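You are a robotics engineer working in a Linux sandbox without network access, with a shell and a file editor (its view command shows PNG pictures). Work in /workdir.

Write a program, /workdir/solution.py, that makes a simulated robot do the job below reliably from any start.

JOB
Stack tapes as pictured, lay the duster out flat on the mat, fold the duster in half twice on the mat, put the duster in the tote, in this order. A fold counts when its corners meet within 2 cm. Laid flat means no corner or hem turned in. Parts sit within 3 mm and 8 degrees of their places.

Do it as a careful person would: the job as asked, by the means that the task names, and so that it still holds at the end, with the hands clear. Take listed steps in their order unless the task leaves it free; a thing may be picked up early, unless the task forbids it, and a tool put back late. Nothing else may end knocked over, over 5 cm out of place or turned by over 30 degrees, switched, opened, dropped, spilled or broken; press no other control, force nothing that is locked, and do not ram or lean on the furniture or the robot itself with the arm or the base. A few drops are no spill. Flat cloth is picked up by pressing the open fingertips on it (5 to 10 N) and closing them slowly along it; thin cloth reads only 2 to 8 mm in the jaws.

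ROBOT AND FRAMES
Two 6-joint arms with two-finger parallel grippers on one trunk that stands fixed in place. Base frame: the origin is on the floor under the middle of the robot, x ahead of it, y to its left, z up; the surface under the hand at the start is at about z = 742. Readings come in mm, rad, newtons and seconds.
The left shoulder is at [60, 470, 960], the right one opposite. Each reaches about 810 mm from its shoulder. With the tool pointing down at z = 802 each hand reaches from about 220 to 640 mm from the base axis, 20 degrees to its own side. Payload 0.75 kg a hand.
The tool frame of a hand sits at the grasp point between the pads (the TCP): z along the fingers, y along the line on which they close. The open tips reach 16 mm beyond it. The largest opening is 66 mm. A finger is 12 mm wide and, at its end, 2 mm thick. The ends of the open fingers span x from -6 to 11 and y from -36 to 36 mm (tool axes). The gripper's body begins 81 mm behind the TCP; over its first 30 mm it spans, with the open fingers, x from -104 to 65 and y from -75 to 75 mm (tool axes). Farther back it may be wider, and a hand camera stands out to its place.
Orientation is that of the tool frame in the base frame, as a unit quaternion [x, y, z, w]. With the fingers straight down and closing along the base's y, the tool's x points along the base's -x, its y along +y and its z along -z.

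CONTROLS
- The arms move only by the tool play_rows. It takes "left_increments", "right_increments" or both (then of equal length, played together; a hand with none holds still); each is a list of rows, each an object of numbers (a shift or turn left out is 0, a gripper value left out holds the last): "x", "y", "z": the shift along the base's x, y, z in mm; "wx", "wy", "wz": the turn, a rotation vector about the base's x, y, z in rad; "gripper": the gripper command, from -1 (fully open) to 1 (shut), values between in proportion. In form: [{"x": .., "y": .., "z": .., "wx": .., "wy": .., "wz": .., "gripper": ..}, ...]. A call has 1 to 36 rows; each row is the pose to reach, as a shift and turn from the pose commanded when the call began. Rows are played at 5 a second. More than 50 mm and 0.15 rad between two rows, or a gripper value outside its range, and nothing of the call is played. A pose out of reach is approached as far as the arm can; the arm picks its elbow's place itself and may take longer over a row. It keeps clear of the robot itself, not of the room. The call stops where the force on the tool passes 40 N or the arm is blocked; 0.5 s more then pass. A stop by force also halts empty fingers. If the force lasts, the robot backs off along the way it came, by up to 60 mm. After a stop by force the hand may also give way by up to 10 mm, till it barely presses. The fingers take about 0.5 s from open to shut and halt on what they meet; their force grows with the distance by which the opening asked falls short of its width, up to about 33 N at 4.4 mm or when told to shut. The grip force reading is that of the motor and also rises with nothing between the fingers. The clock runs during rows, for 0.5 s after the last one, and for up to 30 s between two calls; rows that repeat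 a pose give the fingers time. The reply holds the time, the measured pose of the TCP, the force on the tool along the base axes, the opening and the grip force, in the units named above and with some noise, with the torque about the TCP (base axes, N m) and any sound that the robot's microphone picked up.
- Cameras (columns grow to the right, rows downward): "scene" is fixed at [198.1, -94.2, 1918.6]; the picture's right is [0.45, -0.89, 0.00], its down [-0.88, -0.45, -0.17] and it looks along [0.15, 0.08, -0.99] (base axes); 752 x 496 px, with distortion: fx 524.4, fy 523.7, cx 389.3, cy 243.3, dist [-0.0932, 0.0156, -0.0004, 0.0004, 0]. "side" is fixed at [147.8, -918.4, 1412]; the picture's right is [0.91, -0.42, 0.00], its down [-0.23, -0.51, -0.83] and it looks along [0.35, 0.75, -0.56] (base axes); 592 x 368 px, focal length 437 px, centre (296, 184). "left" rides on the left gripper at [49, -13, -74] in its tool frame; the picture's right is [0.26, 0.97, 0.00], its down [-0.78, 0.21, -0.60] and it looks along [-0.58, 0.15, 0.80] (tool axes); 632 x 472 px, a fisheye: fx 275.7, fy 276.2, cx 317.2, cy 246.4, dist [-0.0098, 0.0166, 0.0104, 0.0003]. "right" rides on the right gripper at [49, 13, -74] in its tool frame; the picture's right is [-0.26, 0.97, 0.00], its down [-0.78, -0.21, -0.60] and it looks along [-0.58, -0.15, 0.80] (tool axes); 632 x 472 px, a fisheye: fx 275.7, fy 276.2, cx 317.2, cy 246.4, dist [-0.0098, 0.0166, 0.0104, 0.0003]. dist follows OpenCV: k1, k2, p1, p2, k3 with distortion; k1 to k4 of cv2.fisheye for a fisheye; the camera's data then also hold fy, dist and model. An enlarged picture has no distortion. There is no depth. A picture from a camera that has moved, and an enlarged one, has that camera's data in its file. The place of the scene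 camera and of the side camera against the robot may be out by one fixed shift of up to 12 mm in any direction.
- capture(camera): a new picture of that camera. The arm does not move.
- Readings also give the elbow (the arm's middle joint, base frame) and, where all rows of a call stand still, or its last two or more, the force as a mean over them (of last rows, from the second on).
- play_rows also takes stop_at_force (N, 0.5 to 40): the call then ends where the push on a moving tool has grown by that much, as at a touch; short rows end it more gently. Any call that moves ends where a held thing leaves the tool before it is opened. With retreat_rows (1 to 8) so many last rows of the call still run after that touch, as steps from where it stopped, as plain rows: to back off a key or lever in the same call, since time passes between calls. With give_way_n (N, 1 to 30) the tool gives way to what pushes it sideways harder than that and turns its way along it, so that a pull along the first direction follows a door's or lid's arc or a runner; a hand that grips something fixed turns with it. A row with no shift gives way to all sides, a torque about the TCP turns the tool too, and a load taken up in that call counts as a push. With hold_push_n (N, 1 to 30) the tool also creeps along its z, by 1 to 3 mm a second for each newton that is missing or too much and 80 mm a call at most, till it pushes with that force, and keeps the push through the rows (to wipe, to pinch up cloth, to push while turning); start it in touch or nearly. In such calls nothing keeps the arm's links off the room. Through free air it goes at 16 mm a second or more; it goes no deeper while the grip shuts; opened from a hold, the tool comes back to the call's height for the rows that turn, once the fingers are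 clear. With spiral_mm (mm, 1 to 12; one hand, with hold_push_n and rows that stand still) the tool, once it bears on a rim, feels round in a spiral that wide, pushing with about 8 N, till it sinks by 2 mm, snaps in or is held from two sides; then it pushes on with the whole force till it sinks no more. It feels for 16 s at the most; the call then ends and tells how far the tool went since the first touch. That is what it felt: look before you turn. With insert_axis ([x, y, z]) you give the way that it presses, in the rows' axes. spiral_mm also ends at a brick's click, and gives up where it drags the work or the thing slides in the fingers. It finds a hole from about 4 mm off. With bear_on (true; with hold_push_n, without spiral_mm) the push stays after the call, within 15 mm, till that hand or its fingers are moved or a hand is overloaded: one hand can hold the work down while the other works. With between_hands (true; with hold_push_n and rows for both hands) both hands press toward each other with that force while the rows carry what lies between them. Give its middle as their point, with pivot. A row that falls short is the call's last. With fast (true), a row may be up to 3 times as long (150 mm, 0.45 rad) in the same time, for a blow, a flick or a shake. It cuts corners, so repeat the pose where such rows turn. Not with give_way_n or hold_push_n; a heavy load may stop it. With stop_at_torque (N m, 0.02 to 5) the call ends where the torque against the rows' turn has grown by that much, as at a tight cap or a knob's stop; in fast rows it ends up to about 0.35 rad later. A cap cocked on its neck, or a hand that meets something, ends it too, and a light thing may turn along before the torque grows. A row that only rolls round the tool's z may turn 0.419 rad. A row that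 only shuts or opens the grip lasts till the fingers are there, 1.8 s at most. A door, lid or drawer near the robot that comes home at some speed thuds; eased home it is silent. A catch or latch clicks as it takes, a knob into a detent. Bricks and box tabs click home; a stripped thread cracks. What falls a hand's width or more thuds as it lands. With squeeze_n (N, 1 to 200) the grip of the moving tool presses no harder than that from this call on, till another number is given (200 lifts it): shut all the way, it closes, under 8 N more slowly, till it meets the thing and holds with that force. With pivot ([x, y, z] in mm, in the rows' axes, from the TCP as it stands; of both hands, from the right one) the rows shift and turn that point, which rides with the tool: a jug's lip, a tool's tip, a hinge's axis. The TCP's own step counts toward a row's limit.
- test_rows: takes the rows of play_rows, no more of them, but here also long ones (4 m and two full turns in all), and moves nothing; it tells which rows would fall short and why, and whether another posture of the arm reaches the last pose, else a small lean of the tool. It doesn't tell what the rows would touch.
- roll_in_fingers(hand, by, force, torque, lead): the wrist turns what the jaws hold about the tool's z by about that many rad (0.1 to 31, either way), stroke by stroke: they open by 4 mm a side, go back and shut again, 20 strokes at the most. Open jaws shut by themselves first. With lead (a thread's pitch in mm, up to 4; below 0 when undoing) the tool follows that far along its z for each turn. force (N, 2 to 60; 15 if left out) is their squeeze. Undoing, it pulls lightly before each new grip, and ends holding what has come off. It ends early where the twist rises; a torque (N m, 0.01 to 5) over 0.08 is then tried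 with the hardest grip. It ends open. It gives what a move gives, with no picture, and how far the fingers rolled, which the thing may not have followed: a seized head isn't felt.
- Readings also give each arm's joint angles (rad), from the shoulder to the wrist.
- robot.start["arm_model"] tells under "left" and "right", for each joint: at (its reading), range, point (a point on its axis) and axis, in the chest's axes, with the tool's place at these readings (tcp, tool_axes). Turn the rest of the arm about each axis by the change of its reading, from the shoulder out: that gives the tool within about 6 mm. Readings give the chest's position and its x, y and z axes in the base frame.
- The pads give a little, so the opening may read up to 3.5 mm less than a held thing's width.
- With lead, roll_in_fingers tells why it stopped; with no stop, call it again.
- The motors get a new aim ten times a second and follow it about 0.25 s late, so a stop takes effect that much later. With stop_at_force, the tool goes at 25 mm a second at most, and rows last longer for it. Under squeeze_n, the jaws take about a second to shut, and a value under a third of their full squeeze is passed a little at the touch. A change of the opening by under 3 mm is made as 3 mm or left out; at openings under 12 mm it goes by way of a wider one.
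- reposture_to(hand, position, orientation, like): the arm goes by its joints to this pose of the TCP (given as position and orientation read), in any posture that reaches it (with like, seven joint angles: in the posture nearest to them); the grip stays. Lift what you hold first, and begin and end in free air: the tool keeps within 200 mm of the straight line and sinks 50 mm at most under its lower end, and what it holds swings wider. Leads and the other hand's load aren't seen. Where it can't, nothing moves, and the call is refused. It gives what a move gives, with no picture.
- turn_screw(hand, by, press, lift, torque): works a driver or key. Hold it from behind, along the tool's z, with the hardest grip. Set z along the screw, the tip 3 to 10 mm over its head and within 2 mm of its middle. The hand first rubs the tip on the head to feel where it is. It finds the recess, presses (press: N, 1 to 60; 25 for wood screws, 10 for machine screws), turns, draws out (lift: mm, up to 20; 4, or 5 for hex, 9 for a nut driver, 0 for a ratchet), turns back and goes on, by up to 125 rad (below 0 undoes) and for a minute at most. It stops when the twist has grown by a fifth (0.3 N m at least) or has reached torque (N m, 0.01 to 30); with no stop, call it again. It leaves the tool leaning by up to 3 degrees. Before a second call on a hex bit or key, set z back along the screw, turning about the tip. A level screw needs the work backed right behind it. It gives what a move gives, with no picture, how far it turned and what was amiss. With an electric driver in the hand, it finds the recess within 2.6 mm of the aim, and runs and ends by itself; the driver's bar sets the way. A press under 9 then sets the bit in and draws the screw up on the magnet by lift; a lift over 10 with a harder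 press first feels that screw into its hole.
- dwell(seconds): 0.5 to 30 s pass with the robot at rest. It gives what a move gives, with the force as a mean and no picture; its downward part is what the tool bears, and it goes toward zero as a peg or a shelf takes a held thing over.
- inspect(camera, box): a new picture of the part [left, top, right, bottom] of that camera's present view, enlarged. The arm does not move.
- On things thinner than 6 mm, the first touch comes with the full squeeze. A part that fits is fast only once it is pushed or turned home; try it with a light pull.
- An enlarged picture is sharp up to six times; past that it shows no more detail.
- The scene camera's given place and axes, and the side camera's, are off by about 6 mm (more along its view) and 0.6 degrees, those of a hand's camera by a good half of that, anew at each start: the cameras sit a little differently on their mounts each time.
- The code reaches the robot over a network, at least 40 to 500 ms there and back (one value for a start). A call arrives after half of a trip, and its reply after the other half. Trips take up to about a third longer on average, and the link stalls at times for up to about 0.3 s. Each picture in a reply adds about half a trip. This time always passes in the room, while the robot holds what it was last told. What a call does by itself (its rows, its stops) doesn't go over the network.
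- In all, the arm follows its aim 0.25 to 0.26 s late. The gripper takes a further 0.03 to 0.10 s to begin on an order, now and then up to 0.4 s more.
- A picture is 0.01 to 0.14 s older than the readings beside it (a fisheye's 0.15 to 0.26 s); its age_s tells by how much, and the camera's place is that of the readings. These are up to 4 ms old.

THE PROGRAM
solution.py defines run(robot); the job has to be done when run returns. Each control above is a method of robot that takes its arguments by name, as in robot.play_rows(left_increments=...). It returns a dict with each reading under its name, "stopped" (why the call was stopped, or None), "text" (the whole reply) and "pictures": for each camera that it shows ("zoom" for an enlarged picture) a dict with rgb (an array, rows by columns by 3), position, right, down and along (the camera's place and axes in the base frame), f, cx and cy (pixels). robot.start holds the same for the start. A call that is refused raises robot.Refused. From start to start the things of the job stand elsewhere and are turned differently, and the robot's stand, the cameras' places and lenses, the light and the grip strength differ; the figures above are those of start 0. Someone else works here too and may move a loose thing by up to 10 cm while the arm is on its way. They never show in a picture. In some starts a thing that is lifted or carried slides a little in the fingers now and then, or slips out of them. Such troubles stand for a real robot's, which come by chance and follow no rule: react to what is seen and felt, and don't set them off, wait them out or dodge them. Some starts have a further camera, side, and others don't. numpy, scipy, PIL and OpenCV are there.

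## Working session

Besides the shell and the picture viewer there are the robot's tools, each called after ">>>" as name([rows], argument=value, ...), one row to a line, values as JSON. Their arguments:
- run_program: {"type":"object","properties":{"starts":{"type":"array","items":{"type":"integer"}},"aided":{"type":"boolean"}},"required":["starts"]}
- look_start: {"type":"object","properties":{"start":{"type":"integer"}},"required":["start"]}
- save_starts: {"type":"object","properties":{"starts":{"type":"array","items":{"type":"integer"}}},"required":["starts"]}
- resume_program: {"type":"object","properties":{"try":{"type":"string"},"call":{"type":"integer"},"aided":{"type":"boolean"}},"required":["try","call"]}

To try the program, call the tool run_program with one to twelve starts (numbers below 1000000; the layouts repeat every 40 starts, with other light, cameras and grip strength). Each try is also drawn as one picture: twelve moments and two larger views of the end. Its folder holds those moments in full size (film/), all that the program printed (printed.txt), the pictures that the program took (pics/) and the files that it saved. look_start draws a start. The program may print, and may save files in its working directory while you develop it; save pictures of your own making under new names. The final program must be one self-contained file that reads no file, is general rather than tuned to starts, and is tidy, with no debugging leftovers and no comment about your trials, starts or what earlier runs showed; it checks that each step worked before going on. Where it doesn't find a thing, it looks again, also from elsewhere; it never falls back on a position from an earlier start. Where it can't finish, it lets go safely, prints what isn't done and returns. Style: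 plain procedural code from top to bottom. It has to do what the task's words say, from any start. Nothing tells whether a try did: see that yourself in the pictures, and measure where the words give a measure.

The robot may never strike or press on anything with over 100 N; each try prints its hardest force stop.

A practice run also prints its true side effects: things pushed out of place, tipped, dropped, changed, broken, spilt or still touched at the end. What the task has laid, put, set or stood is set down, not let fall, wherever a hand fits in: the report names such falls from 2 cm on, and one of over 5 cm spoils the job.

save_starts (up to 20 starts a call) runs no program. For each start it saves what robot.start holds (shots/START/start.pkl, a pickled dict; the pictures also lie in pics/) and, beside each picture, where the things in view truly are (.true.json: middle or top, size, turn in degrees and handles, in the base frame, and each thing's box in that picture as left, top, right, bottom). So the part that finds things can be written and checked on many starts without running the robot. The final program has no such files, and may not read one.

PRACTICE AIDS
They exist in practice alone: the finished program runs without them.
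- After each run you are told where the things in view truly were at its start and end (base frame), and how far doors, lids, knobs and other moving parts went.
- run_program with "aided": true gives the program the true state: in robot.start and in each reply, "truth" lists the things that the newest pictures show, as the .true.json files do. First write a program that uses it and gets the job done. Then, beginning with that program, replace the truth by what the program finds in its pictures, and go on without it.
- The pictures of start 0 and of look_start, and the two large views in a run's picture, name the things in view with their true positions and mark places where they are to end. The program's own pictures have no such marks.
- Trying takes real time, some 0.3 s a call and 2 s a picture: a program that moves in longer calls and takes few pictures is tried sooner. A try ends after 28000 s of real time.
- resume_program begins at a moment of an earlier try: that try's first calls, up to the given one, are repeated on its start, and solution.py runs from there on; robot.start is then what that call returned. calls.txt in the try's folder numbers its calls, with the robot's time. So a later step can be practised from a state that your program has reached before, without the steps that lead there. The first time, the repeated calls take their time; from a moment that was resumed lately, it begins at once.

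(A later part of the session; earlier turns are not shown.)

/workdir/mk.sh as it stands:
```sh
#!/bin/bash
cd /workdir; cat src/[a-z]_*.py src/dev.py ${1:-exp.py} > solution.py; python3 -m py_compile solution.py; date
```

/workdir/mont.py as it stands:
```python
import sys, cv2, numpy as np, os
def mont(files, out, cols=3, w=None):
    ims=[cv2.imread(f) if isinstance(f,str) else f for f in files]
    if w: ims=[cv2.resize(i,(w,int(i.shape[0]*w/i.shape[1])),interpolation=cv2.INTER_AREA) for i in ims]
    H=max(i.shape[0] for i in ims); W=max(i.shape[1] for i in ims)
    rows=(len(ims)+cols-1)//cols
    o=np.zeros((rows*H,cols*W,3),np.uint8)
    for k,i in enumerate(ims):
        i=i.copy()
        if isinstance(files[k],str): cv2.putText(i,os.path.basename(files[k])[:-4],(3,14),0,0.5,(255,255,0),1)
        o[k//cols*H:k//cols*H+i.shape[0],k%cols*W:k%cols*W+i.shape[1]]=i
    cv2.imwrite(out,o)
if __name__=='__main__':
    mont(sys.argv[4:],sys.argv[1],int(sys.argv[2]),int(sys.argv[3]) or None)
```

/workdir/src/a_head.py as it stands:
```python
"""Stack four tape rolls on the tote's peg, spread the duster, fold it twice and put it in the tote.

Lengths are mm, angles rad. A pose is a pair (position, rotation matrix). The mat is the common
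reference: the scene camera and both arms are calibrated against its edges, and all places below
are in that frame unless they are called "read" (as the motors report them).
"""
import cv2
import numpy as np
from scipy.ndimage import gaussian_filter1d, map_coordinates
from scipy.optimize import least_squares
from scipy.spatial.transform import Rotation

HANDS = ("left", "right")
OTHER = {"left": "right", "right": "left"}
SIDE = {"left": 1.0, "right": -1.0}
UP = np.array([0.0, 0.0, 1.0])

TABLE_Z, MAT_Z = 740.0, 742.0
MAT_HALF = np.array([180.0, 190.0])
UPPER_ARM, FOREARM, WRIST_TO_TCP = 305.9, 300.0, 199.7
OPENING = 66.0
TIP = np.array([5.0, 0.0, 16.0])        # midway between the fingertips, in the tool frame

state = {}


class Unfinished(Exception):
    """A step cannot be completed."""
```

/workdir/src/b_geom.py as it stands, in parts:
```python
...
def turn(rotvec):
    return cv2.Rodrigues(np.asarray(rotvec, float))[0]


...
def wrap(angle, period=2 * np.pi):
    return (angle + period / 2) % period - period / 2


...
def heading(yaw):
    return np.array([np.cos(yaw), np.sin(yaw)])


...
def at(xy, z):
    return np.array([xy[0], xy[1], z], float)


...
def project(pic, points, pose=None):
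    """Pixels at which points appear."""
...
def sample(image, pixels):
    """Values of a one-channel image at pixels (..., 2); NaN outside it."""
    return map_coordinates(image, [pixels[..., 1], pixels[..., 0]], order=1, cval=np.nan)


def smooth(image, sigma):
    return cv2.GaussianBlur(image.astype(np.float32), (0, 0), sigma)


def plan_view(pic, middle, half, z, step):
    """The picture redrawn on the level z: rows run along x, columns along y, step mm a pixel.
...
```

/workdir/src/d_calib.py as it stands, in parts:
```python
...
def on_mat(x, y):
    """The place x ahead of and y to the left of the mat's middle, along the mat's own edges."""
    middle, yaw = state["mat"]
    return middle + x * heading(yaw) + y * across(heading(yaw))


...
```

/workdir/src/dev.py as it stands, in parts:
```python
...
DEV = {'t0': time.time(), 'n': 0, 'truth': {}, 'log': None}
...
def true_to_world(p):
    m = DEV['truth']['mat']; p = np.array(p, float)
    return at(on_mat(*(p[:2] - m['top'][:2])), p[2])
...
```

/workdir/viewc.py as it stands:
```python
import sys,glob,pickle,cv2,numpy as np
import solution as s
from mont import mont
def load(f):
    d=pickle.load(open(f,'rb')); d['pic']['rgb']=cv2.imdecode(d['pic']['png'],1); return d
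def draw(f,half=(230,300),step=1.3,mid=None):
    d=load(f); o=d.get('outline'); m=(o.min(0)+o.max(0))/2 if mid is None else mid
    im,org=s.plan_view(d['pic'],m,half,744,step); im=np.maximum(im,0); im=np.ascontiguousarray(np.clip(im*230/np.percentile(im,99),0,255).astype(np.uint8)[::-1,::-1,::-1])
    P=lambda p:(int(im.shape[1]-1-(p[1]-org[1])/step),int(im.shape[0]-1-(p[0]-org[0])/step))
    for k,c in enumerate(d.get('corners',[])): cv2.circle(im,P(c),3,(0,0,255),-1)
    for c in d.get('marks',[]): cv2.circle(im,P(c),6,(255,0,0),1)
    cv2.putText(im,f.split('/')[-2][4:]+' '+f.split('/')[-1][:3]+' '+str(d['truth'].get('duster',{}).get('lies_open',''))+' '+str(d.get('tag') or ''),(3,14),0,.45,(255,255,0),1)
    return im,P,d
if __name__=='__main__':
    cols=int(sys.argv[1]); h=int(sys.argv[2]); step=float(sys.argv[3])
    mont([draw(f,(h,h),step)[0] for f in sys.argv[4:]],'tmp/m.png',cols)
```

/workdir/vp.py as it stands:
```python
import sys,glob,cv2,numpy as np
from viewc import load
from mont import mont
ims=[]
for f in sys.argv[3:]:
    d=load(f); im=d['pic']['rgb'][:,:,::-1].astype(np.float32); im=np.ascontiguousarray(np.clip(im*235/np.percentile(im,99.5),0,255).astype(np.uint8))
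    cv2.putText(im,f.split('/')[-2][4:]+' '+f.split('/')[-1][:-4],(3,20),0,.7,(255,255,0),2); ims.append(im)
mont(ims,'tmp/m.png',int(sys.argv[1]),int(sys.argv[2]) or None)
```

View /workdir/tmp/m.png

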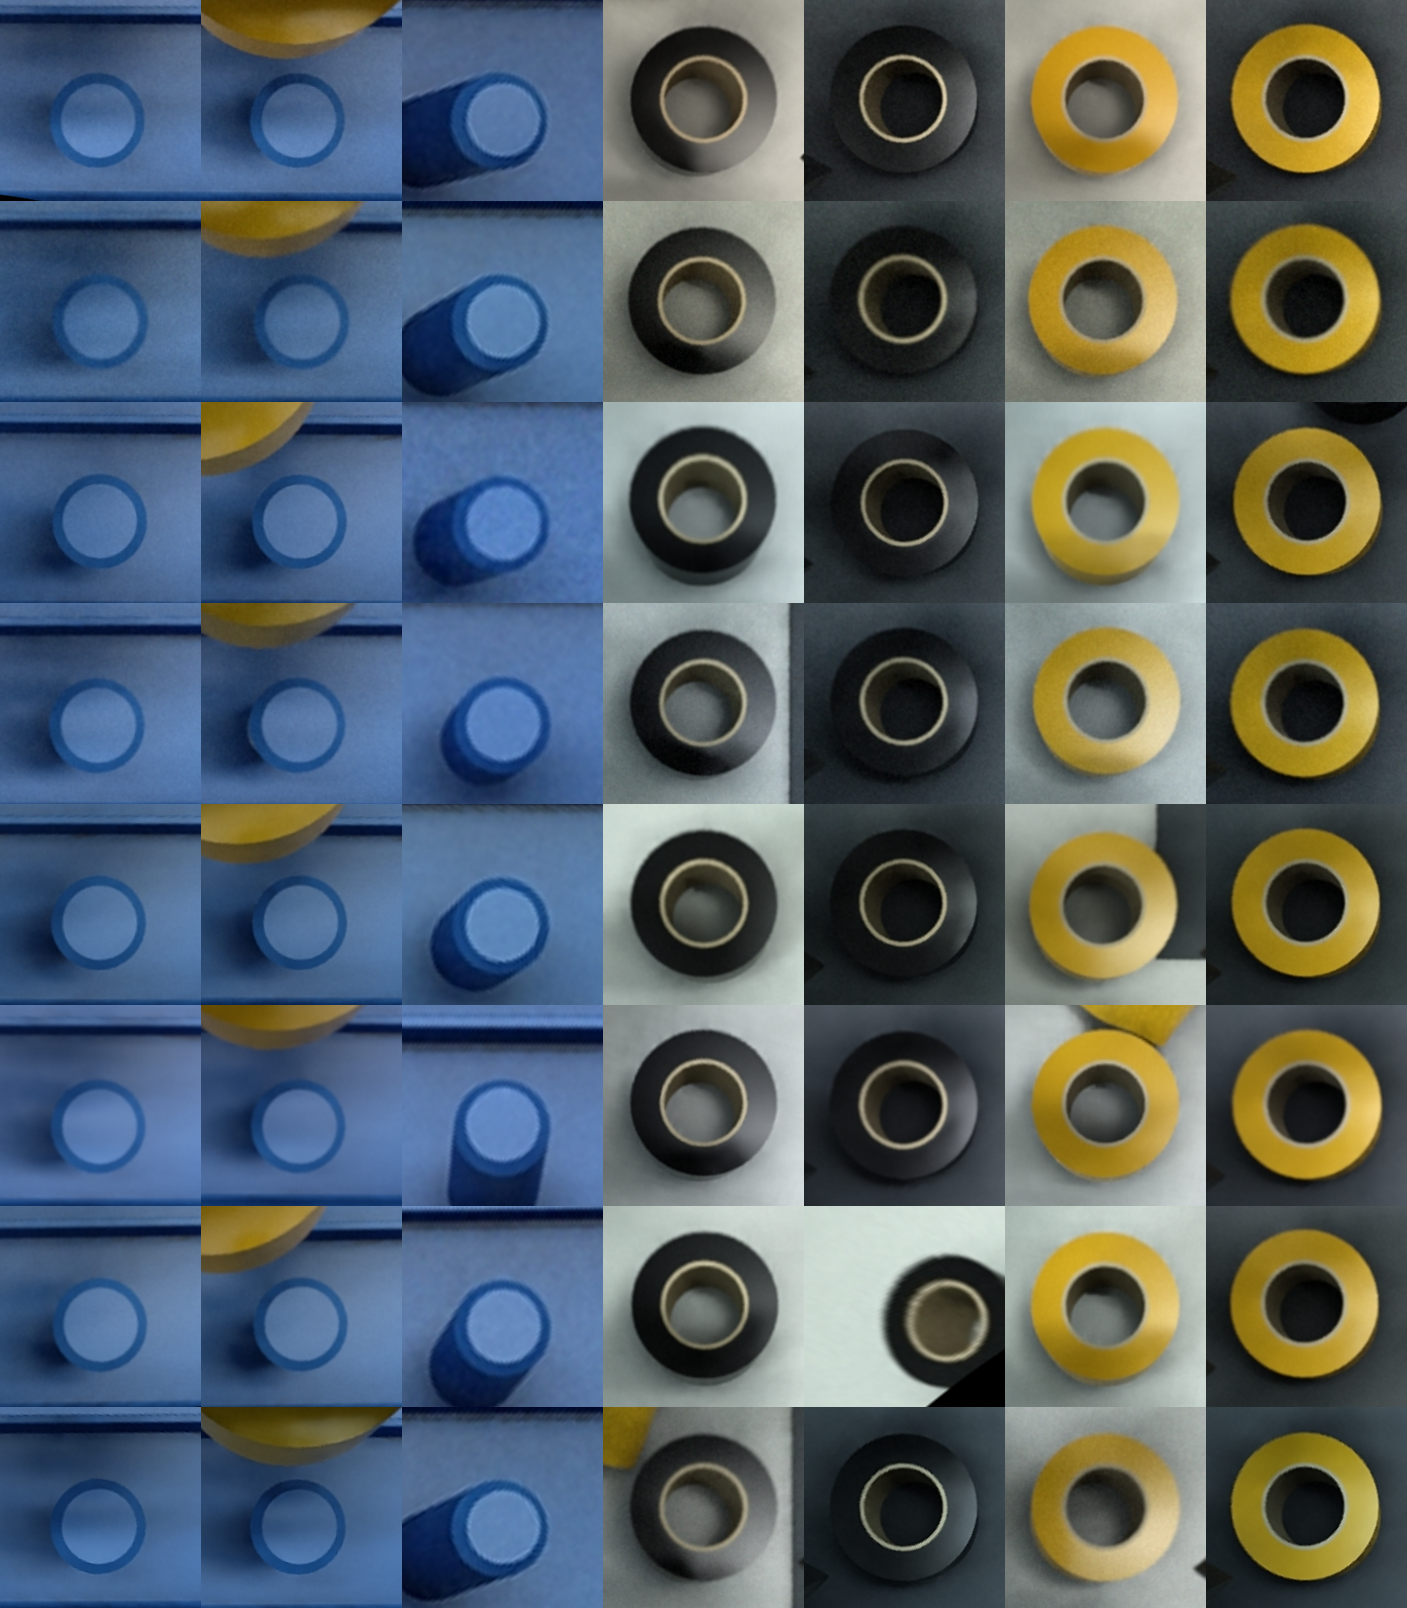

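```bash
cd /workdir && cat > src/e_tapes.py <<'E'
# ---------------------------------------------------------------- seeing the tapes and the tote

def colour_of(rgb):
    red, green, blue = rgb
    if max(rgb) - min(rgb) < 0.36 * (max(rgb) + 20):
        return "black"
    if blue > max(red, green):
        return "blue"
    return "green" if green > 1.3 * red else "red" if green < 0.45 * red else "yellow"


def circle(centre, radius, rotation=np.eye(3), count=48):
    angles = np.linspace(0, 2 * np.pi, count, endpoint=False)
    return centre + radius * np.column_stack([np.cos(angles), np.sin(angles), 0 * angles]) @ rotation.T


def colour_around(pic, centre):
    """The colour of most of the face of a tape whose top has this centre."""
    pixels = project(pic, circle(centre, 23.5))
    colours = np.column_stack([sample(smooth(pic["rgb"][..., i], 1), pixels) for i in range(3)])
    names = [colour_of(rgb) for rgb in colours if np.isfinite(rgb).all()] or [None]
    return max(set(names), key=names.count)


def core_shade(colours):
    """Highest on a tape's cardboard core, whatever its colour."""
    return np.log(np.maximum(colours.min(-1), 0) + 15)


def chamfer_shade(colours):
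    """Highest on the dark chamfer round the peg's top."""
    return -3 * np.log(np.maximum(colours[..., :2].mean(-1), 0) + 15)


def find_rings(pic, shade, radius, middle, half, z):
    """Centres of the thin level rings near middle that stand out in shade, best first."""
    gap, step = 2.8, 0.8
    margin = int((radius + gap) / step) + 2
    colours, origin = plan_view(pic, middle, np.add(half, margin * step), z, step)
    values = shade(smooth(colours, 0.6))
    rows, columns = np.subtract(values.shape, 2 * margin)
    score = np.zeros((rows, columns), np.float32)
    for angle in np.linspace(0, 2 * np.pi, 24, endpoint=False):
        shifts = [margin + np.round(r * heading(angle) / step).astype(int) for r in (radius - gap, radius, radius + gap)]
        inner, ring, outer = (values[i:i + rows, j:j + columns] for i, j in shifts)
        score += (np.clip(ring - outer, -0.3, 0.3) + np.clip(ring - np.maximum(inner, outer), -0.1, 0.2)) / 12
    peaks = np.argwhere((score > 0.45) & (score == cv2.dilate(score, np.ones((41, 41), np.uint8))))
    if DEV.get('scores') is not None: DEV['scores'].append(np.sort(score[score == cv2.dilate(score, np.ones((41, 41), np.uint8))])[::-1][:6])  # DEV
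    return [at(origin + step * (peak + margin), z) for peak in sorted(peaks, key=lambda peak: -score[tuple(peak)])]


def fit_ring(pic, shade, radius, centre, rotation, freedoms):
    """Refine a ring's pose; freedoms lists which of its shifts (0 to 2) and turns (3 to 5) may change."""
    values = smooth(shade(pic["rgb"].astype(np.float32)), 1.0)

    def posed(free):
        change = np.zeros(6)
        change[freedoms] = free
        return centre + rotation @ change[:3], rotation @ turn(change[3:] / 20)

    def contrast(free):
        place, axes = posed(free)
        inner, ring, outer = (sample(values, project(pic, circle(place, radius + gap, axes))) for gap in (-1.8, 0, 1.8))
        return np.nan_to_num(np.tanh(ring - inner) + np.tanh(ring - outer)).mean()

    free = np.zeros(len(freedoms))
    for size in (2.0, 0.7):
        simplex = np.vstack([free, free + size * np.eye(len(free))])
        free = minimize(lambda v: -contrast(v), free, method="Nelder-Mead",
                        options=dict(initial_simplex=simplex, xatol=0.03, fatol=1e-4)).x
    return (*posed(free), contrast(free))


def find_tapes(pic, middle, half, z=MAT_Z + TAPE_HEIGHT - 1):
    """The centre of each tape's top, by colour."""
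    tapes = {}
    for centre in find_rings(pic, core_shade, CORE_RADIUS, middle, half, z):
        tapes.setdefault(colour_around(pic, centre), centre)
    return tapes


def find_tote(pic):
    """The tote's middle and the yaw of its long side, or None."""
    colours, origin = plan_view(pic, on_mat(0, -335), 330, TOTE_RIM_Z, 2.0)
    red, green, blue = np.moveaxis(colours, -1, 0)
    mask = ((blue - red > 0.3 * (blue + 15)) & (blue > green)).astype(np.uint8)
    mask = cv2.morphologyEx(mask, cv2.MORPH_OPEN, np.ones((2, 2), np.uint8))
    for contour in cv2.findContours(mask, cv2.RETR_EXTERNAL, cv2.CHAIN_APPROX_SIMPLE)[0]:
        middle, size, angle = cv2.minAreaRect((origin + 2 * contour[:, 0, ::-1] - 1).astype(np.float32))
        if max(size) > 200 and DEV.get('scores') is not None: DEV['scores'].append(np.round(size))  # DEV
        if np.allclose(sorted(size)[::-1], 2 * TOTE_HALF, atol=22):
            return np.array(middle), wrap(np.radians(angle + 90 * (size[1] > size[0])), np.pi)
    return None


E
python3 - <<'E'
p='/workdir/src/a_head.py'; s=open(p).read()
s=s.replace("import least_squares","import least_squares, minimize")
s=s.replace("UPPER_ARM,","""TOTE_HALF, TOTE_FLOOR_Z, TOTE_RIM_Z = np.array([160.0, 115.0]), 744.0, 765.0
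PEG_TOP_Z, CHAMFER_RADIUS = 824.0, 12.8
TAPE_ORDER = ("black", "red", "green", "yellow")        # from the bottom up, as the leaflet pictures it
TAPE_RADIUS, TAPE_HEIGHT, CORE_RADIUS = 29.0, 19.0, 16.7
UPPER_ARM,""",1)
open(p,'w').write(s)
E
./mk.sh; cat > t2.py <<'E'
import glob,cv2,numpy as np, solution as s, time
from viewc import load
np.set_printoptions(precision=2)
for r in sorted(glob.glob('runs/007_*')):
    print(r)
    for f in sorted(glob.glob(r+'/*_tapes.pkl')):
        d=load(f); s.state['mat']=d['mat']; s.DEV['truth']=d['truth']; s.DEV['scores']=[]; t0=time.time()
        t=s.find_tapes(d['pic'],s.on_mat(0,150),(230,450))
        print(' scene',s.DEV['scores'][0],{c:(p-s.true_to_world(d['truth'][c+' tape roll']['centre']))[:2].round(1).tolist() if c in s.TAPE_ORDER else p for c,p in t.items()},'%.1fs'%(time.time()-t0))
    d=load(glob.glob(r+'/*_tote.pkl')[0]); s.DEV['scores']=[]; tote=s.find_tote(d['pic']); d0=load(glob.glob(r+'/*_scene.pkl')[0]); t0=s.find_tote(d0['pic'])
    pg=s.find_rings(d['pic'],s.chamfer_shade,12.8,s.on_mat(-116,-335),40,824)
    print(' tote',tote[0]-s.on_mat(0,-335),round(tote[1]-d['mat'][1],3),t0 and t0[0]-s.on_mat(0,-335),s.DEV['scores'], pg[0][:2]-s.on_mat(-116,-335))
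    out=[]
    for f in [sorted(glob.glob(r+'/*_peg.pkl'))[i] for i in (1,2)]+[sorted(glob.glob(r+'/*_pegheld.pkl'))[i] for i in (1,4)]:
        d=load(f); s.DEV['scores']=[]; pg=s.find_rings(d['pic'],s.chamfer_shade,12.8,s.on_mat(-116,-335),40,824)
        if pg:
            c,R,k=s.fit_ring(d['pic'],s.chamfer_shade,12.8,pg[0],np.eye(3),[0,1,2]); out.append((s.DEV['scores'][0][:2],c-s.at(s.on_mat(-116,-335),824),round(k,2)))
        else: out.append(s.DEV['scores'][0][:2])
    print(' peg',*[str(o).replace('array','').replace('np.float64','').replace(', dtype=float32','') for o in out])
    out=[]
    for f in sorted(glob.glob(r+'/*_over.pkl')):
        d=load(f); s.DEV['truth']=d['truth']; s.DEV['scores']=[]; p=s.true_to_world(d['truth'][d['colour']+' tape roll']['centre'])+[0,0,9.5]
        t=s.find_tapes(d['pic'],p,110)
        if d['colour'] in t:
            c,R,k=s.fit_ring(d['pic'],s.core_shade,16.7,t[d['colour']],np.eye(3),[0,1,2]); out.append((s.DEV['scores'][0][:3],''.join(c[0] for c in t),c-p,round(k,2)))
        else: out.append(('MISS',s.DEV['scores'][0][:2],list(t)))
    print(' over',*[str(o).replace('array','').replace('np.float64','').replace(', dtype=float32','') for o in out])
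E
python3 t2.py
```

```text
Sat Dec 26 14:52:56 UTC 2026
runs/007_start0
 scene [1. 1. 1. 1. 1. 1.] {'red': [-0.1, 0.1], 'green': [-0.4, -0.8], 'yellow': [-0.0, -0.6], 'black': [0.2, -0.1]} 0.2s
 scene [1. 1. 1. 1. 1. 1.] {'red': [-0.1, 0.1], 'green': [-0.4, 0.0], 'yellow': [0.6, -0.1]} 0.1s
 tote [1. 3.] 0.006 [-0.  4.] [array([232., 320.]), array([230., 318.]), array([0.69, 0.49, 0.34, 0.24, 0.21, 0.2 ], dtype=float32)] [-6.4 23.2]
 peg (([0.85, 0.37]), ([-0.04,  0.52, -0.62]), np.float32(1.33)) [0.38 0.28] (([0.72, 0.43]), ([ 0.41,  0.88, -1.4 ]), np.float32(1.33)) (([0.69, 0.36]), ([-0.07,  0.32, -1.47]), np.float32(1.35))
 over (([0.83, 0.42, 0.24]), 'b', ([ 0.57, -0.22, -0.54]), np.float32(1.0)) (([1.  , 1.  , 0.26]), 'b', ([ 0.76,  0.51, -0.23]), np.float32(1.53)) (([0.92, 0.23, 0.19]), 'y', ([ 0.78,  0.32, -0.68]), np.float32(0.99)) (([1.  , 1.  , 0.27]), 'y', ([0.71, 0.22, 0.42]), np.float32(1.38))
runs/007_start11
 scene [1. 1. 1. 1. 1. 1.] {'yellow': [0.3, 0.4], 'red': [0.3, 0.5], 'green': [-0.7, 0.4], 'black': [0.5, 0.4]} 0.1s
 scene [1. 1. 1. 1. 1. 1.] {'red': [-0.5, 0.5], 'green': [-0.7, 0.4], 'yellow': [-0.2, 0.1]} 0.1s
 tote [-0.  2.] 0.002 [-1.  4.] [array([230., 318.]), array([230., 320.]), array([0.47, 0.46, 0.25, 0.19, 0.14], dtype=float32)] [-8.8 17.6]
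 peg (([0.78, 0.28]), ([-0.02, -0.31, -0.21]), np.float32(1.22)) [0.4  0.26] (([0.65, 0.33]), ([ 0.12, -0.54, -0.88]), np.float32(1.26)) (([0.7 , 0.32]), ([ 0.03, -0.46, -0.1 ]), np.float32(1.3))
 over (([0.86, 0.61, 0.25]), 'br', ([-0.06,  0.7 ,  0.89]), np.float32(1.02)) (([1., 1., 1.]), 'b', ([ 0.93,  0.7 , -0.1 ]), np.float32(1.34)) (([0.99, 0.72, 0.23]), 'gy', ([0.28, 1.12, 1.33]), np.float32(0.86)) (([1., 1., 1.]), 'y', ([0.98, 0.57, 0.05]), np.float32(1.2))
runs/007_start17
 scene [1. 1. 1. 1. 1. 1.] {'red': [-0.5, 0.4], 'yellow': [-0.6, 0.3], 'green': [-0.5, -0.3], 'black': [0.0, 0.6]} 0.1s
 scene [1.   1.   1.   0.37 0.24 0.23] {'red': [0.3, 1.2], 'green': [-0.5, 0.5]} 0.1s
 tote [-0.59  1.59] -0.001 [-0.  3.] [array([231., 322.]), array([322., 232.]), array([0.47, 0.23, 0.22, 0.17, 0.16], dtype=float32)] [-0.8 -0.8]
 peg (([0.62, 0.38]), ([ 0.67, -0.14, -2.22]), np.float32(1.29)) [0.42 0.36] (([0.65, 0.37]), ([ 0.43, -0.37, -2.17]), np.float32(1.35)) (([0.62, 0.62]), ([ 0.54, -0.11, -2.26]), np.float32(1.33))
 over (([1., 1., 1.]), 'gb', ([1.11, 0.29, 0.37]), np.float32(1.04)) (([1., 1., 1.]), 'b', ([-0.  , -0.  , -0.45]), np.float32(1.48)) (([0.94, 0.41, 0.2 ]), 'y', ([ 0.58, -0.08, -0.05]), np.float32(0.83)) (([1.  , 0.71, 0.26]), 'yb', ([ 0.57, -0.07, -0.55]), np.float32(1.28))
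runs/007_start2
 scene [1. 1. 1. 1. 1. 1.] {'green': [-0.1, -0.1], 'red': [0.3, 0.1], 'black': [-0.7, 0.2], 'yellow': [0.0, -0.4]} 0.1s
 scene [1.   1.   1.   0.75 0.55 0.31] {'green': [-0.1, 0.7], 'red': [0.3, 0.1], 'black': [-0.1, 0.1], 'yellow': [-0.1, 0.2]} 0.1s
 tote [-1.  1.] -0.001 [-1.  2.] [array([228., 320.]), array([230., 320.]), array([0.47, 0.47, 0.2 , 0.19, 0.18, 0.17], dtype=float32)] [-0.8  0. ]
 peg (([0.7 , 0.37]), ([-0.5 ,  0.33, -0.82]), np.float32(1.32)) [0.4  0.27] (([0.71, 0.37]), ([-0.37,  0.47,  0.01]), np.float32(1.42)) (([0.64, 0.36]), ([-0.32,  0.51, -0.12]), np.float32(1.39))
 over (([0.97, 0.23, 0.2 ]), 'b', ([ 0.38,  0.04, -0.36]), np.float32(1.06)) (([1., 1., 1.]), 'b', ([ 0.88,  0.21, -0.13]), np.float32(1.45)) (([0.75, 0.65, 0.28]), 'gy', ([ 1.41, -0.57, -0.57]), np.float32(0.77)) (([1., 1., 1.]), 'y', ([ 0.35,  0.76, -0.21]), np.float32(1.24))
runs/007_start4
 scene [1. 1. 1. 1. 1. 1.] {'yellow': [-0.4, 1.7], 'black': [-0.1, -0.3], 'green': [-0.4, -0.4], 'red': [0.2, -0.2]} 0.1s
 scene [1. 1. 1. 1. 1. 1.] {'green': [-0.4, -0.4], 'red': [-0.6, 0.6], 'yellow': [0.3, 0.3], 'black': [0.3, 1.0]} 0.1s
 tote [-1.  1.] 0.003 [-1.  2.] [array([228., 320.]), array([320., 230.]), array([0.55, 0.21, 0.2 , 0.19, 0.13], dtype=float32)] [-5.6  6.4]
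 peg (([0.69, 0.43]), ([ 0.6 , -0.29, -1.88]), np.float32(1.34)) [0.4  0.27] (([0.67, 0.37]), ([ 0.68, -0.39, -1.82]), np.float32(1.43)) (([0.67, 0.44]), ([ 0.78, -0.28, -1.79]), np.float32(1.38))
 over (([1., 1., 1.]), 'b', ([ 0.32, -0.18,  0.26]), np.float32(1.3)) (([1.  , 1.  , 0.26]), 'b', ([ 0.85,  0.58, -0.57]), np.float32(1.52)) (([0.71, 0.47, 0.22]), 'yb', ([-0.07,  0.95, -0.53]), np.float32(0.77)) (([1.  , 1.  , 0.26]), 'y', ([0.75, 0.29, 0.04]), np.float32(1.33))
runs/007_start5
 scene [1.   1.   1.   1.   1.   0.24] {'green': [0.5, -0.3], 'red': [0.7, 0.9], 'black': [0.6, 0.3], 'yellow': [0.3, -0.0]} 0.1s
 scene [1.   1.   1.   1.   1.   0.99] {'green': [0.5, -0.3], 'black': [0.9, 0.7], 'yellow': [0.1, 0.6], 'red': [1.5, 0.9]} 0.1s
 tote [-1.  1.] 0.005 [-2.  2.] [array([228., 320.]), array([322., 230.]), array([ 0.49,  0.42,  0.25,  0.21, -0.01], dtype=float32)] [-17.6   3.2]
 peg (([0.74, 0.31]), ([-0.24, -0.02, -1.12]), np.float32(1.33)) [0.37 0.27] (([0.69, 0.35]), ([-0.08, -0.01, -1.79]), np.float32(1.29)) (([0.7 , 0.36]), ([-0.33,  0.08, -1.77]), np.float32(1.3))
 over (([1., 1., 1.]), 'yb', ([ 1.23, -0.17, -0.35]), np.float32(1.06)) (([1., 1., 1.]), 'b', ([0.21, 0.4 , 0.16]), np.float32(1.36)) (([0.99, 0.29, 0.26]), 'y', ([ 0.83, -0.01, -0.12]), np.float32(1.11)) (([1.  , 1.  , 0.26]), 'y', ([ 0.41, -0.26,  0.19]), np.float32(1.2))
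runs/007_start6
 scene [1. 1. 1. 1. 1. 1.] {'green': [-0.5, 0.5], 'black': [0.9, 0.0], 'yellow': [0.0, 0.9], 'red': [0.6, 1.5]} 0.1s
 scene [1. 1. 1. 1. 1. 1.] {'red': [0.6, 1.5], 'green': [-0.5, 0.5], 'black': [-0.0, 0.0], 'yellow': [0.6, 0.8]} 0.1s
 tote [-0.4   1.28] -0.001 [-1.  2.] [array([321., 230.]), array([230., 320.]), array([0.47, 0.2 , 0.2 , 0.18, 0.16], dtype=float32)] [0.8 0. ]
 peg (([0.7 , 0.38]), ([ 0.69, -0.39, -2.11]), np.float32(1.31)) [0.4  0.27] (([0.71, 0.39]), ([ 0.82, -0.21, -1.64]), np.float32(1.37)) (([0.68, 0.34]), ([ 1.03, -0.43, -2.21]), np.float32(1.4))
 over (([0.94, 0.27, 0.22]), 'b', ([ 0.62, -0.54,  0.01]), np.float32(1.18)) (([0.5 , 0.18, 0.17]), 'b', ([  0.73,   1.84, -13.4 ]), np.float32(0.67)) (([1.  , 1.  , 0.83]), 'by', ([0.18, 0.02, 0.41]), np.float32(0.89)) (([0.99, 0.25, 0.21]), 'y', ([ 1.32,  0.88, -0.24]), np.float32(1.22))
runs/007_start8
 scene [1. 1. 1. 1. 1. 1.] {'red': [-0.1, 0.6], 'green': [-0.1, -0.4], 'black': [0.3, 0.7], 'yellow': [-0.4, 0.6]} 0.1s
 scene [1. 1. 1. 1. 1. 1.] {'red': [-0.1, 0.6], 'green': [-0.1, -0.4], 'yellow': [-0.1, -0.2]} 0.1s
 tote [-0.  3.] -0.004 [-0.  4.] [array([232., 318.]), array([230., 318.]), array([0.65, 0.44, 0.23, 0.21, 0.21, 0.21], dtype=float32)] [-8.  20.8]
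 peg (([0.83, 0.36]), ([0.35, 0.41, 0.51]), np.float32(1.4)) [0.41 0.26] (([0.77, 0.34]), ([ 0.38,  0.33, -0.42]), np.float32(1.38)) (([0.72, 0.28]), ([ 0.29,  0.4 , -0.59]), np.float32(1.39))
 over (([0.73, 0.42, 0.28]), 'b', ([-0.3 ,  0.12,  0.87]), np.float32(0.77)) (([1., 1., 1.]), 'b', ([ 0.16,  0.31, -0.17]), np.float32(1.59)) (([1.  , 0.49, 0.23]), 'ry', ([-0.36,  0.21,  1.39]), np.float32(0.6)) (([1.  , 1.  , 0.25]), 'y', ([0.41, 0.45, 0.31]), np.float32(1.38))
```

```bash
cd /workdir && python3 vp.py 2 750 runs/007_start{0,11,17,8}/114_tapes.pkl
```

```text
(no output)
```

View /workdir/tmp/m.png

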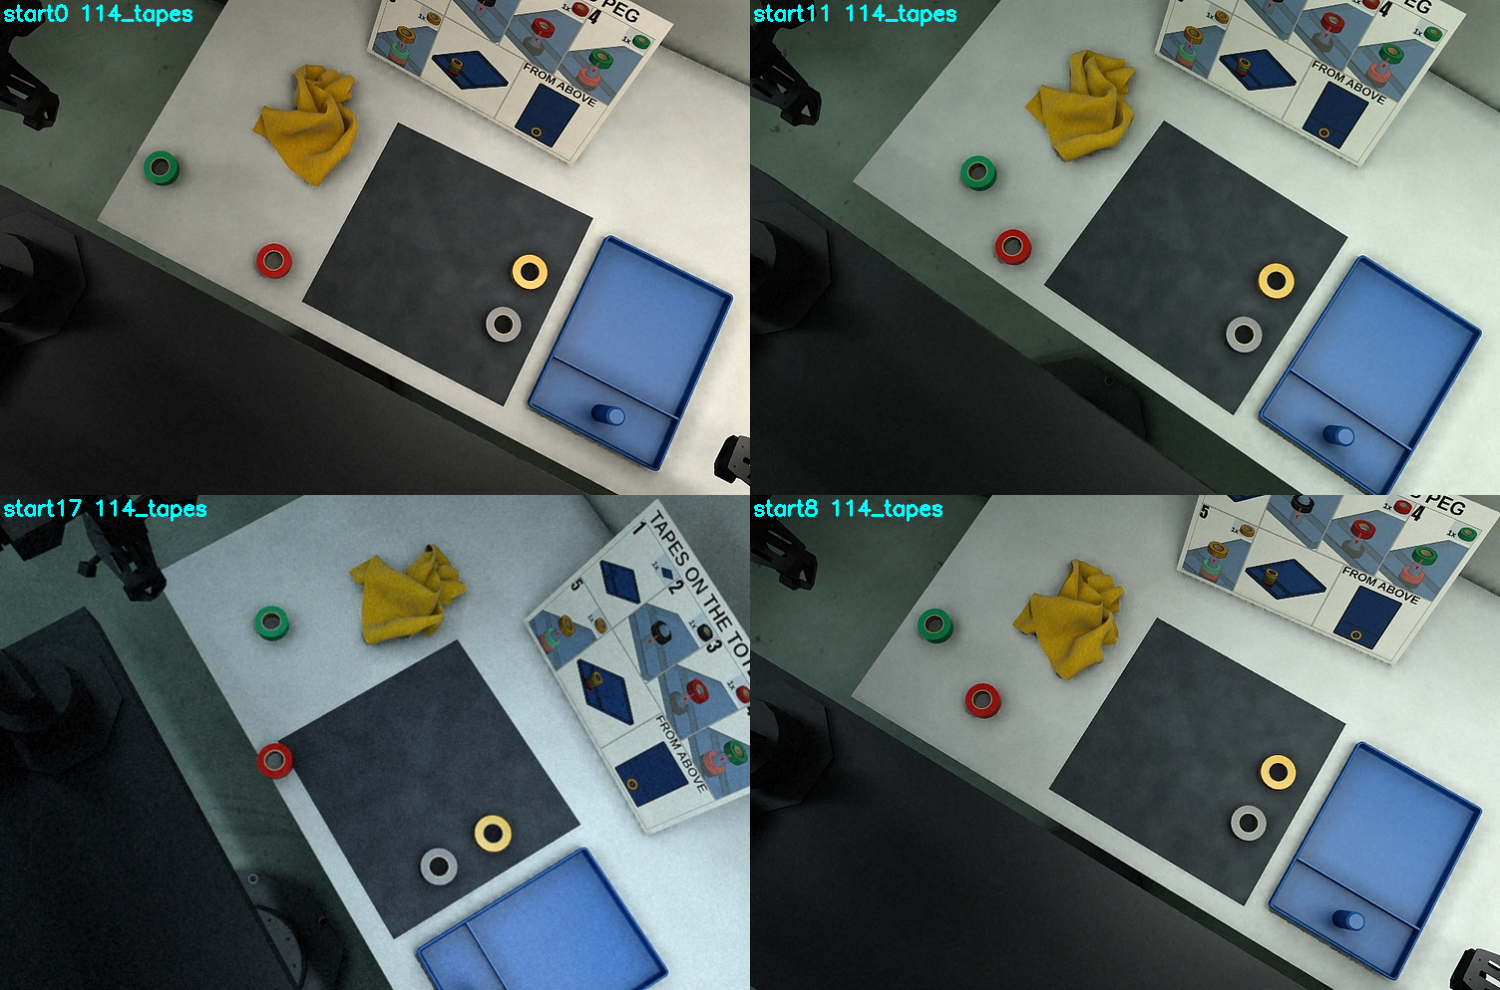

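```bash
cd /workdir && python3 - <<'E'
p='/workdir/src/e_tapes.py'; s=open(p).read()
old=s[s.index('def colour_of'):s.index('def circle')]
s=s.replace(old,'''def colour_of(rgb):
    """A colour's name, by its hue, which glare does not change."""
    red, green, blue = rgb - rgb.min()
    if max(red, green, blue) < (0.38 if blue > green else 0.25) * (rgb.max() + 20):
        return "black"
    return "blue" if blue > max(red, green) else "green" if green > 2 * red else "red" if red > 2.5 * green else "yellow"


''')
old=s[s.index('def find_rings'):s.index('def fit_ring')]
s=s.replace(old,'''def tape_evidence(shade_at):
    """Along one radius: a core brighter than the hole, and either brighter than the face or a rim further out."""
    hole, core, face, rim, beyond = (shade_at(radius) for radius in (13.9, CORE_RADIUS, 19.5, 26.5, 31.5))
    return np.clip(core - hole, -0.3, 0.3) + np.clip(np.maximum(core - face, abs(rim - beyond) - abs(face - rim)), -0.3, 0.3)


def peg_evidence(shade_at):
    top, chamfer, beyond = (shade_at(CHAMFER_RADIUS + gap) for gap in (-2.8, 0, 2.8))
    return np.clip(chamfer - beyond, -0.3, 0.3) + np.clip(chamfer - np.maximum(top, beyond), -0.1, 0.3)


def find_rings(pic, shade, evidence, middle, half, z):
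    """Centres of the round things on the level z near middle that give evidence all round, best first."""
    step, margin = 0.8, 42
    colours, origin = plan_view(pic, middle, np.add(half, margin * step), z, step)
    values = shade(smooth(colours, 0.6))
    rows, columns = np.subtract(values.shape, 2 * margin)

    def shifted(offset):
        row, column = margin + np.round(offset / step).astype(int)
        return values[row:row + rows, column:column + columns]

    score = smooth(np.mean([evidence(lambda radius: shifted(radius * heading(angle)))
                            for angle in np.linspace(0, 2 * np.pi, 24, endpoint=False)], axis=0), 0.8)
    peaks = np.argwhere((score > 0.27) & (score == cv2.dilate(score, np.ones((51, 51), np.uint8))))
    if DEV.get('scores') is not None: DEV['scores'].append(np.sort(score[score == cv2.dilate(score, np.ones((51, 51), np.uint8))])[::-1][:6])  # DEV
    return [at(origin + step * (peak + margin), z) for peak in sorted(peaks, key=lambda peak: -score[tuple(peak)])]


''')
s=s.replace("find_rings(pic, core_shade, CORE_RADIUS,","find_rings(pic, core_shade, tape_evidence,")
open(p,'w').write(s)
E
./mk.sh; sed -i 's/s.chamfer_shade,12.8,s.on_mat/s.chamfer_shade,s.peg_evidence,s.on_mat/g' t2.py; python3 t2.py | grep -v tote | sed 's/np.float32//g' | cut -c1-290
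```

```text
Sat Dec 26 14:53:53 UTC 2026
runs/007_start0
 scene [0.57 0.57 0.55 0.54 0.26 0.26] {'green': [0.4, -0.8], 'yellow': [-0.0, 0.2], 'black': [0.2, -0.1], 'red': [-0.1, -0.7]} 0.2s
 scene [0.6  0.6  0.58 0.55 0.24 0.23] {'black': [0.6, 0.6], 'yellow': [0.6, -0.1], 'green': [0.4, 0.0], 'red': [0.7, 0.1]} 0.1s
 peg (([0.46, 0.16]), ([-0.04,  0.52, -0.63]), (1.33)) [0.18 0.12] (([0.39, 0.19]), ([ 0.41,  0.88, -1.4 ]), (1.33)) (([0.4 , 0.11]), ([-0.07,  0.32, -1.49]), (1.35))
 over (([0.49, 0.24, 0.18]), 'b', ([ 0.57, -0.22, -0.52]), (1.0)) (([0.57, 0.18, 0.18]), 'b', ([ 0.77,  0.53, -0.27]), (1.53)) (([0.48, 0.2 , 0.19]), 'y', ([ 0.78,  0.32, -0.68]), (0.99)) (([0.58, 0.18, 0.18]), 'y', ([0.7 , 0.22, 0.43]), (1.38))
runs/007_start11
 scene [0.57 0.56 0.54 0.54 0.24 0.23] {'yellow': [0.3, 0.4], 'green': [0.1, 0.4], 'red': [0.3, 0.5], 'black': [0.5, 0.4]} 0.1s
 scene [0.6  0.6  0.58 0.56 0.25 0.21] {'black': [0.0, -0.1], 'yellow': [-0.2, 0.1], 'green': [0.1, 0.4], 'red': [0.3, 0.5]} 0.1sTraceback (most recent call last):
  File "/workdir/t2.py", line 12, in <module>
    print(' tote',tote[0]-s.on_mat(0,-335),round(tote[1]-d['mat'][1],3),t0 and t0[0]-s.on_mat(0,-335),s.DEV['scores'], pg[0][:2]-s.on_mat(-116,-335))
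                                                                                                                       ~~^^^
IndexError: list index out of range
```

```bash
cd /workdir && sed -i 's/, pg\[0\]\[:2\]-s.on_mat(-116,-335))/)/' t2.py; python3 t2.py | grep -v tote | sed 's/np.float32//g; s/(\[/[/g; s/\])/]/g' | cut -c1-250
```

```text
runs/007_start0
 scene [0.57 0.57 0.55 0.54 0.26 0.26] {'green': [0.4, -0.8], 'yellow': [-0.0, 0.2], 'black': [0.2, -0.1], 'red': [-0.1, -0.7]} 0.2s
 scene [0.6  0.6  0.58 0.55 0.24 0.23] {'black': [0.6, 0.6], 'yellow': [0.6, -0.1], 'green': [0.4, 0.0], 'red': [0.7, 0.1]} 0.1s
 peg ([0.46, 0.16], [-0.04,  0.52, -0.63], (1.33)) [0.18 0.12] ([0.39, 0.19], [ 0.41,  0.88, -1.4 ], (1.33)) ([0.4 , 0.11], [-0.07,  0.32, -1.49], (1.35))
 over ([0.49, 0.24, 0.18], 'b', [ 0.57, -0.22, -0.52], (1.0)) ([0.57, 0.18, 0.18], 'b', [ 0.77,  0.53, -0.27], (1.53)) ([0.48, 0.2 , 0.19], 'y', [ 0.78,  0.32, -0.68], (0.99)) ([0.58, 0.18, 0.18], 'y', [0.7 , 0.22, 0.43], (1.38))
runs/007_start11
 scene [0.57 0.56 0.54 0.54 0.24 0.23] {'yellow': [0.3, 0.4], 'green': [0.1, 0.4], 'red': [0.3, 0.5], 'black': [0.5, 0.4]} 0.1s
 scene [0.6  0.6  0.58 0.56 0.25 0.21] {'black': [0.0, -0.1], 'yellow': [-0.2, 0.1], 'green': [0.1, 0.4], 'red': [0.3, 0.5]} 0.1s
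 peg ([0.41, 0.1 ], [-0.02, -0.32, -0.24], (1.22)) [0.19 0.11] ([0.36, 0.14], [ 0.11, -0.54, -0.88], (1.26)) ([0.38, 0.1 ], [ 0.03, -0.46, -0.1 ], (1.3))
 over ([0.5 , 0.31, 0.21], 'br', [-0.06,  0.7 ,  0.89], (1.02)) ([0.57, 0.16, 0.16], 'b', [ 0.93,  0.71, -0.12], (1.34)) ([0.55, 0.47, 0.23], 'gy', [0.28, 1.12, 1.33], (0.86)) ([0.57, 0.17, 0.16], 'y', [0.98, 0.56, 0.06], (1.2))
runs/007_start17
 scene [0.56 0.56 0.55 0.53 0.24 0.23] {'yellow': [-0.6, 0.3], 'green': [0.3, 0.5], 'red': [-0.5, 0.4], 'black': [0.8, 0.6]} 0.1s
 scene [0.6  0.6  0.56 0.53 0.24 0.23] {'black': [-0.7, 0.5], 'yellow': [0.3, -0.4], 'green': [0.3, 0.5], 'red': [-0.5, 1.2]} 0.1s
 peg ([0.35, 0.17], [ 0.67, -0.14, -2.22], (1.29)) [0.2  0.11] ([0.36, 0.15], [ 0.43, -0.37, -2.15], (1.35)) ([0.36, 0.11], [ 0.54, -0.11, -2.26], (1.33))
 over ([0.59, 0.48, 0.19], 'gb', [1.11, 0.3 , 0.35], (1.04)) ([0.57, 0.2 , 0.17], 'b', [ 0.  , -0.01, -0.46], (1.48)) ([0.51, 0.25, 0.19], 'y', [ 0.58, -0.08, -0.05], (0.83)) ([0.58, 0.43, 0.18], 'yb', [ 0.56, -0.06, -0.54], (1.28))
runs/007_start2
 scene [0.56 0.55 0.55 0.53 0.24 0.23] {'green': [-0.1, -0.1], 'yellow': [0.0, -0.4], 'red': [0.3, 0.1], 'black': [-0.7, 0.2]} 0.1s
 scene [0.6  0.6  0.55 0.54 0.23 0.22] {'yellow': [-0.1, 0.2], 'black': [-0.1, 0.1], 'red': [0.3, 0.1], 'green': [-0.1, 0.7]} 0.2s
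 peg ([0.38, 0.18], [-0.5 ,  0.33, -0.85], (1.32)) [0.19 0.13] ([0.36, 0.18], [-0.36,  0.46, -0.01], (1.42)) ([0.35], [-0.32,  0.51, -0.1 ], (1.39))
 over ([0.51, 0.19, 0.17], 'b', [ 0.38,  0.04, -0.37], (1.06)) ([0.58, 0.19, 0.16], 'b', [ 0.88,  0.21, -0.14], (1.45)) ([0.47, 0.41, 0.23], 'yg', [ 1.39, -0.57, -0.55], (0.77)) ([0.58, 0.2 , 0.15], 'y', [ 0.35,  0.76, -0.22], (1.24))
runs/007_start4
 scene [0.58 0.57 0.55 0.54 0.26 0.23] {'black': [0.7, -0.3], 'green': [-0.4, -0.4], 'yellow': [0.4, 0.9], 'red': [0.2, -0.2]} 0.1s
 scene [0.6  0.6  0.57 0.54 0.25 0.23] {'black': [0.3, 0.2], 'yellow': [0.3, 0.3], 'green': [-0.4, -0.4], 'red': [0.2, -0.2]} 0.1s
 peg ([0.38, 0.2 ], [ 0.61, -0.29, -1.89], (1.34)) [0.19 0.13] ([0.38, 0.17], [ 0.68, -0.39, -1.82], (1.43)) ([0.37, 0.2 ], [ 0.79, -0.29, -1.78], (1.38))
 over ([0.56, 0.18, 0.16], 'b', [ 0.32, -0.18,  0.26], (1.3)) ([0.57, 0.16, 0.15], 'b', [ 0.86,  0.59, -0.59], (1.52)) ([0.54, 0.26, 0.23], 'y', [-0.07,  0.95, -0.52], (0.77)) ([0.58, 0.19, 0.18], 'y', [0.75, 0.29, 0.03], (1.33))
runs/007_start5
 scene [0.56 0.55 0.54 0.52 0.23 0.23] {'green': [0.5, -0.3], 'yellow': [0.3, -0.0], 'black': [0.6, 0.3], 'red': [0.7, 0.9]} 0.1s
 scene [0.59 0.58 0.56 0.52 0.25 0.24] {'black': [0.9, 0.7], 'yellow': [0.9, 0.6], 'green': [0.5, 0.5], 'red': [0.7, 0.9]} 0.1s
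 peg ([0.39, 0.1 ], [-0.25, -0.02, -1.13], (1.33)) [0.18 0.12] ([0.39, 0.14], [-0.08, -0.01, -1.79], (1.29)) ([0.38, 0.16], [-0.33,  0.09, -1.74], (1.3))
 over ([0.58, 0.48, 0.21], 'yb', [ 1.23, -0.18, -0.36], (1.06)) ([0.58, 0.16, 0.15], 'b', [0.21, 0.41, 0.14], (1.36)) ([0.54, 0.21, 0.2 ], 'y', [ 0.82, -0.  , -0.11], (1.11)) ([0.57, 0.16, 0.16], 'y', [ 0.41, -0.26,  0.19], (1.2))
runs/007_start6
 scene [0.58 0.55 0.53 0.53 0.21 0.21] {'green': [0.3, 0.5], 'yellow': [0.0, 0.9], 'black': [0.9, 0.0], 'red': [0.6, 0.7]} 0.1s
 scene [0.6  0.57 0.53 0.52 0.23 0.21] {'yellow': [0.6, 0.8], 'green': [0.3, 0.5], 'red': [0.6, 1.5], 'black': [-0.0, 0.0]} 0.1s
 peg ([0.39, 0.18], [ 0.69, -0.4 , -2.14], (1.31)) [0.19 0.09] ([0.41, 0.18], [ 0.81, -0.21, -1.62], (1.37)) ([0.38, 0.1 ], [ 1.03, -0.43, -2.22], (1.4))
 over ([0.49, 0.2 , 0.19], 'b', [ 0.62, -0.54,  0.01], (1.18)) ('MISS', [0.24, 0.2 ], [] ([0.56, 0.45, 0.21], 'by', [0.18, 0.02, 0.41], (0.89)) ([0.58, 0.16, 0.15], 'y', [ 1.32,  0.88, -0.24], (1.22))
runs/007_start8
 scene [0.55 0.53 0.53 0.52 0.23 0.23] {'green': [-0.1, -0.4], 'black': [-0.5, 0.7], 'yellow': [-0.4, -0.2], 'red': [-0.1, 0.6]} 0.2s
 scene [0.6  0.6  0.57 0.54 0.22 0.22] {'black': [-0.1, 0.0], 'yellow': [-0.1, -0.2], 'green': [-0.1, 0.4], 'red': [-0.1, 0.6]} 0.1s
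 peg ([0.46, 0.17], [0.35, 0.41, 0.51], (1.4)) [0.19 0.1 ] ([0.43, 0.15], [ 0.37,  0.33, -0.4 ], (1.38)) ([0.41, 0.13], [ 0.29,  0.4 , -0.6 ], (1.39))
 over ([0.46, 0.23, 0.21], 'b', [-0.29,  0.12,  0.85], (0.77)) ([0.58, 0.18, 0.16], 'b', [ 0.16,  0.32, -0.18], (1.59)) ([0.5 , 0.46, 0.2 ], 'ry', [-0.37,  0.2 ,  1.39], (0.6)) ([0.57, 0.18, 0.16], 'y', [0.41, 0.45, 0.31], (1.38))
```

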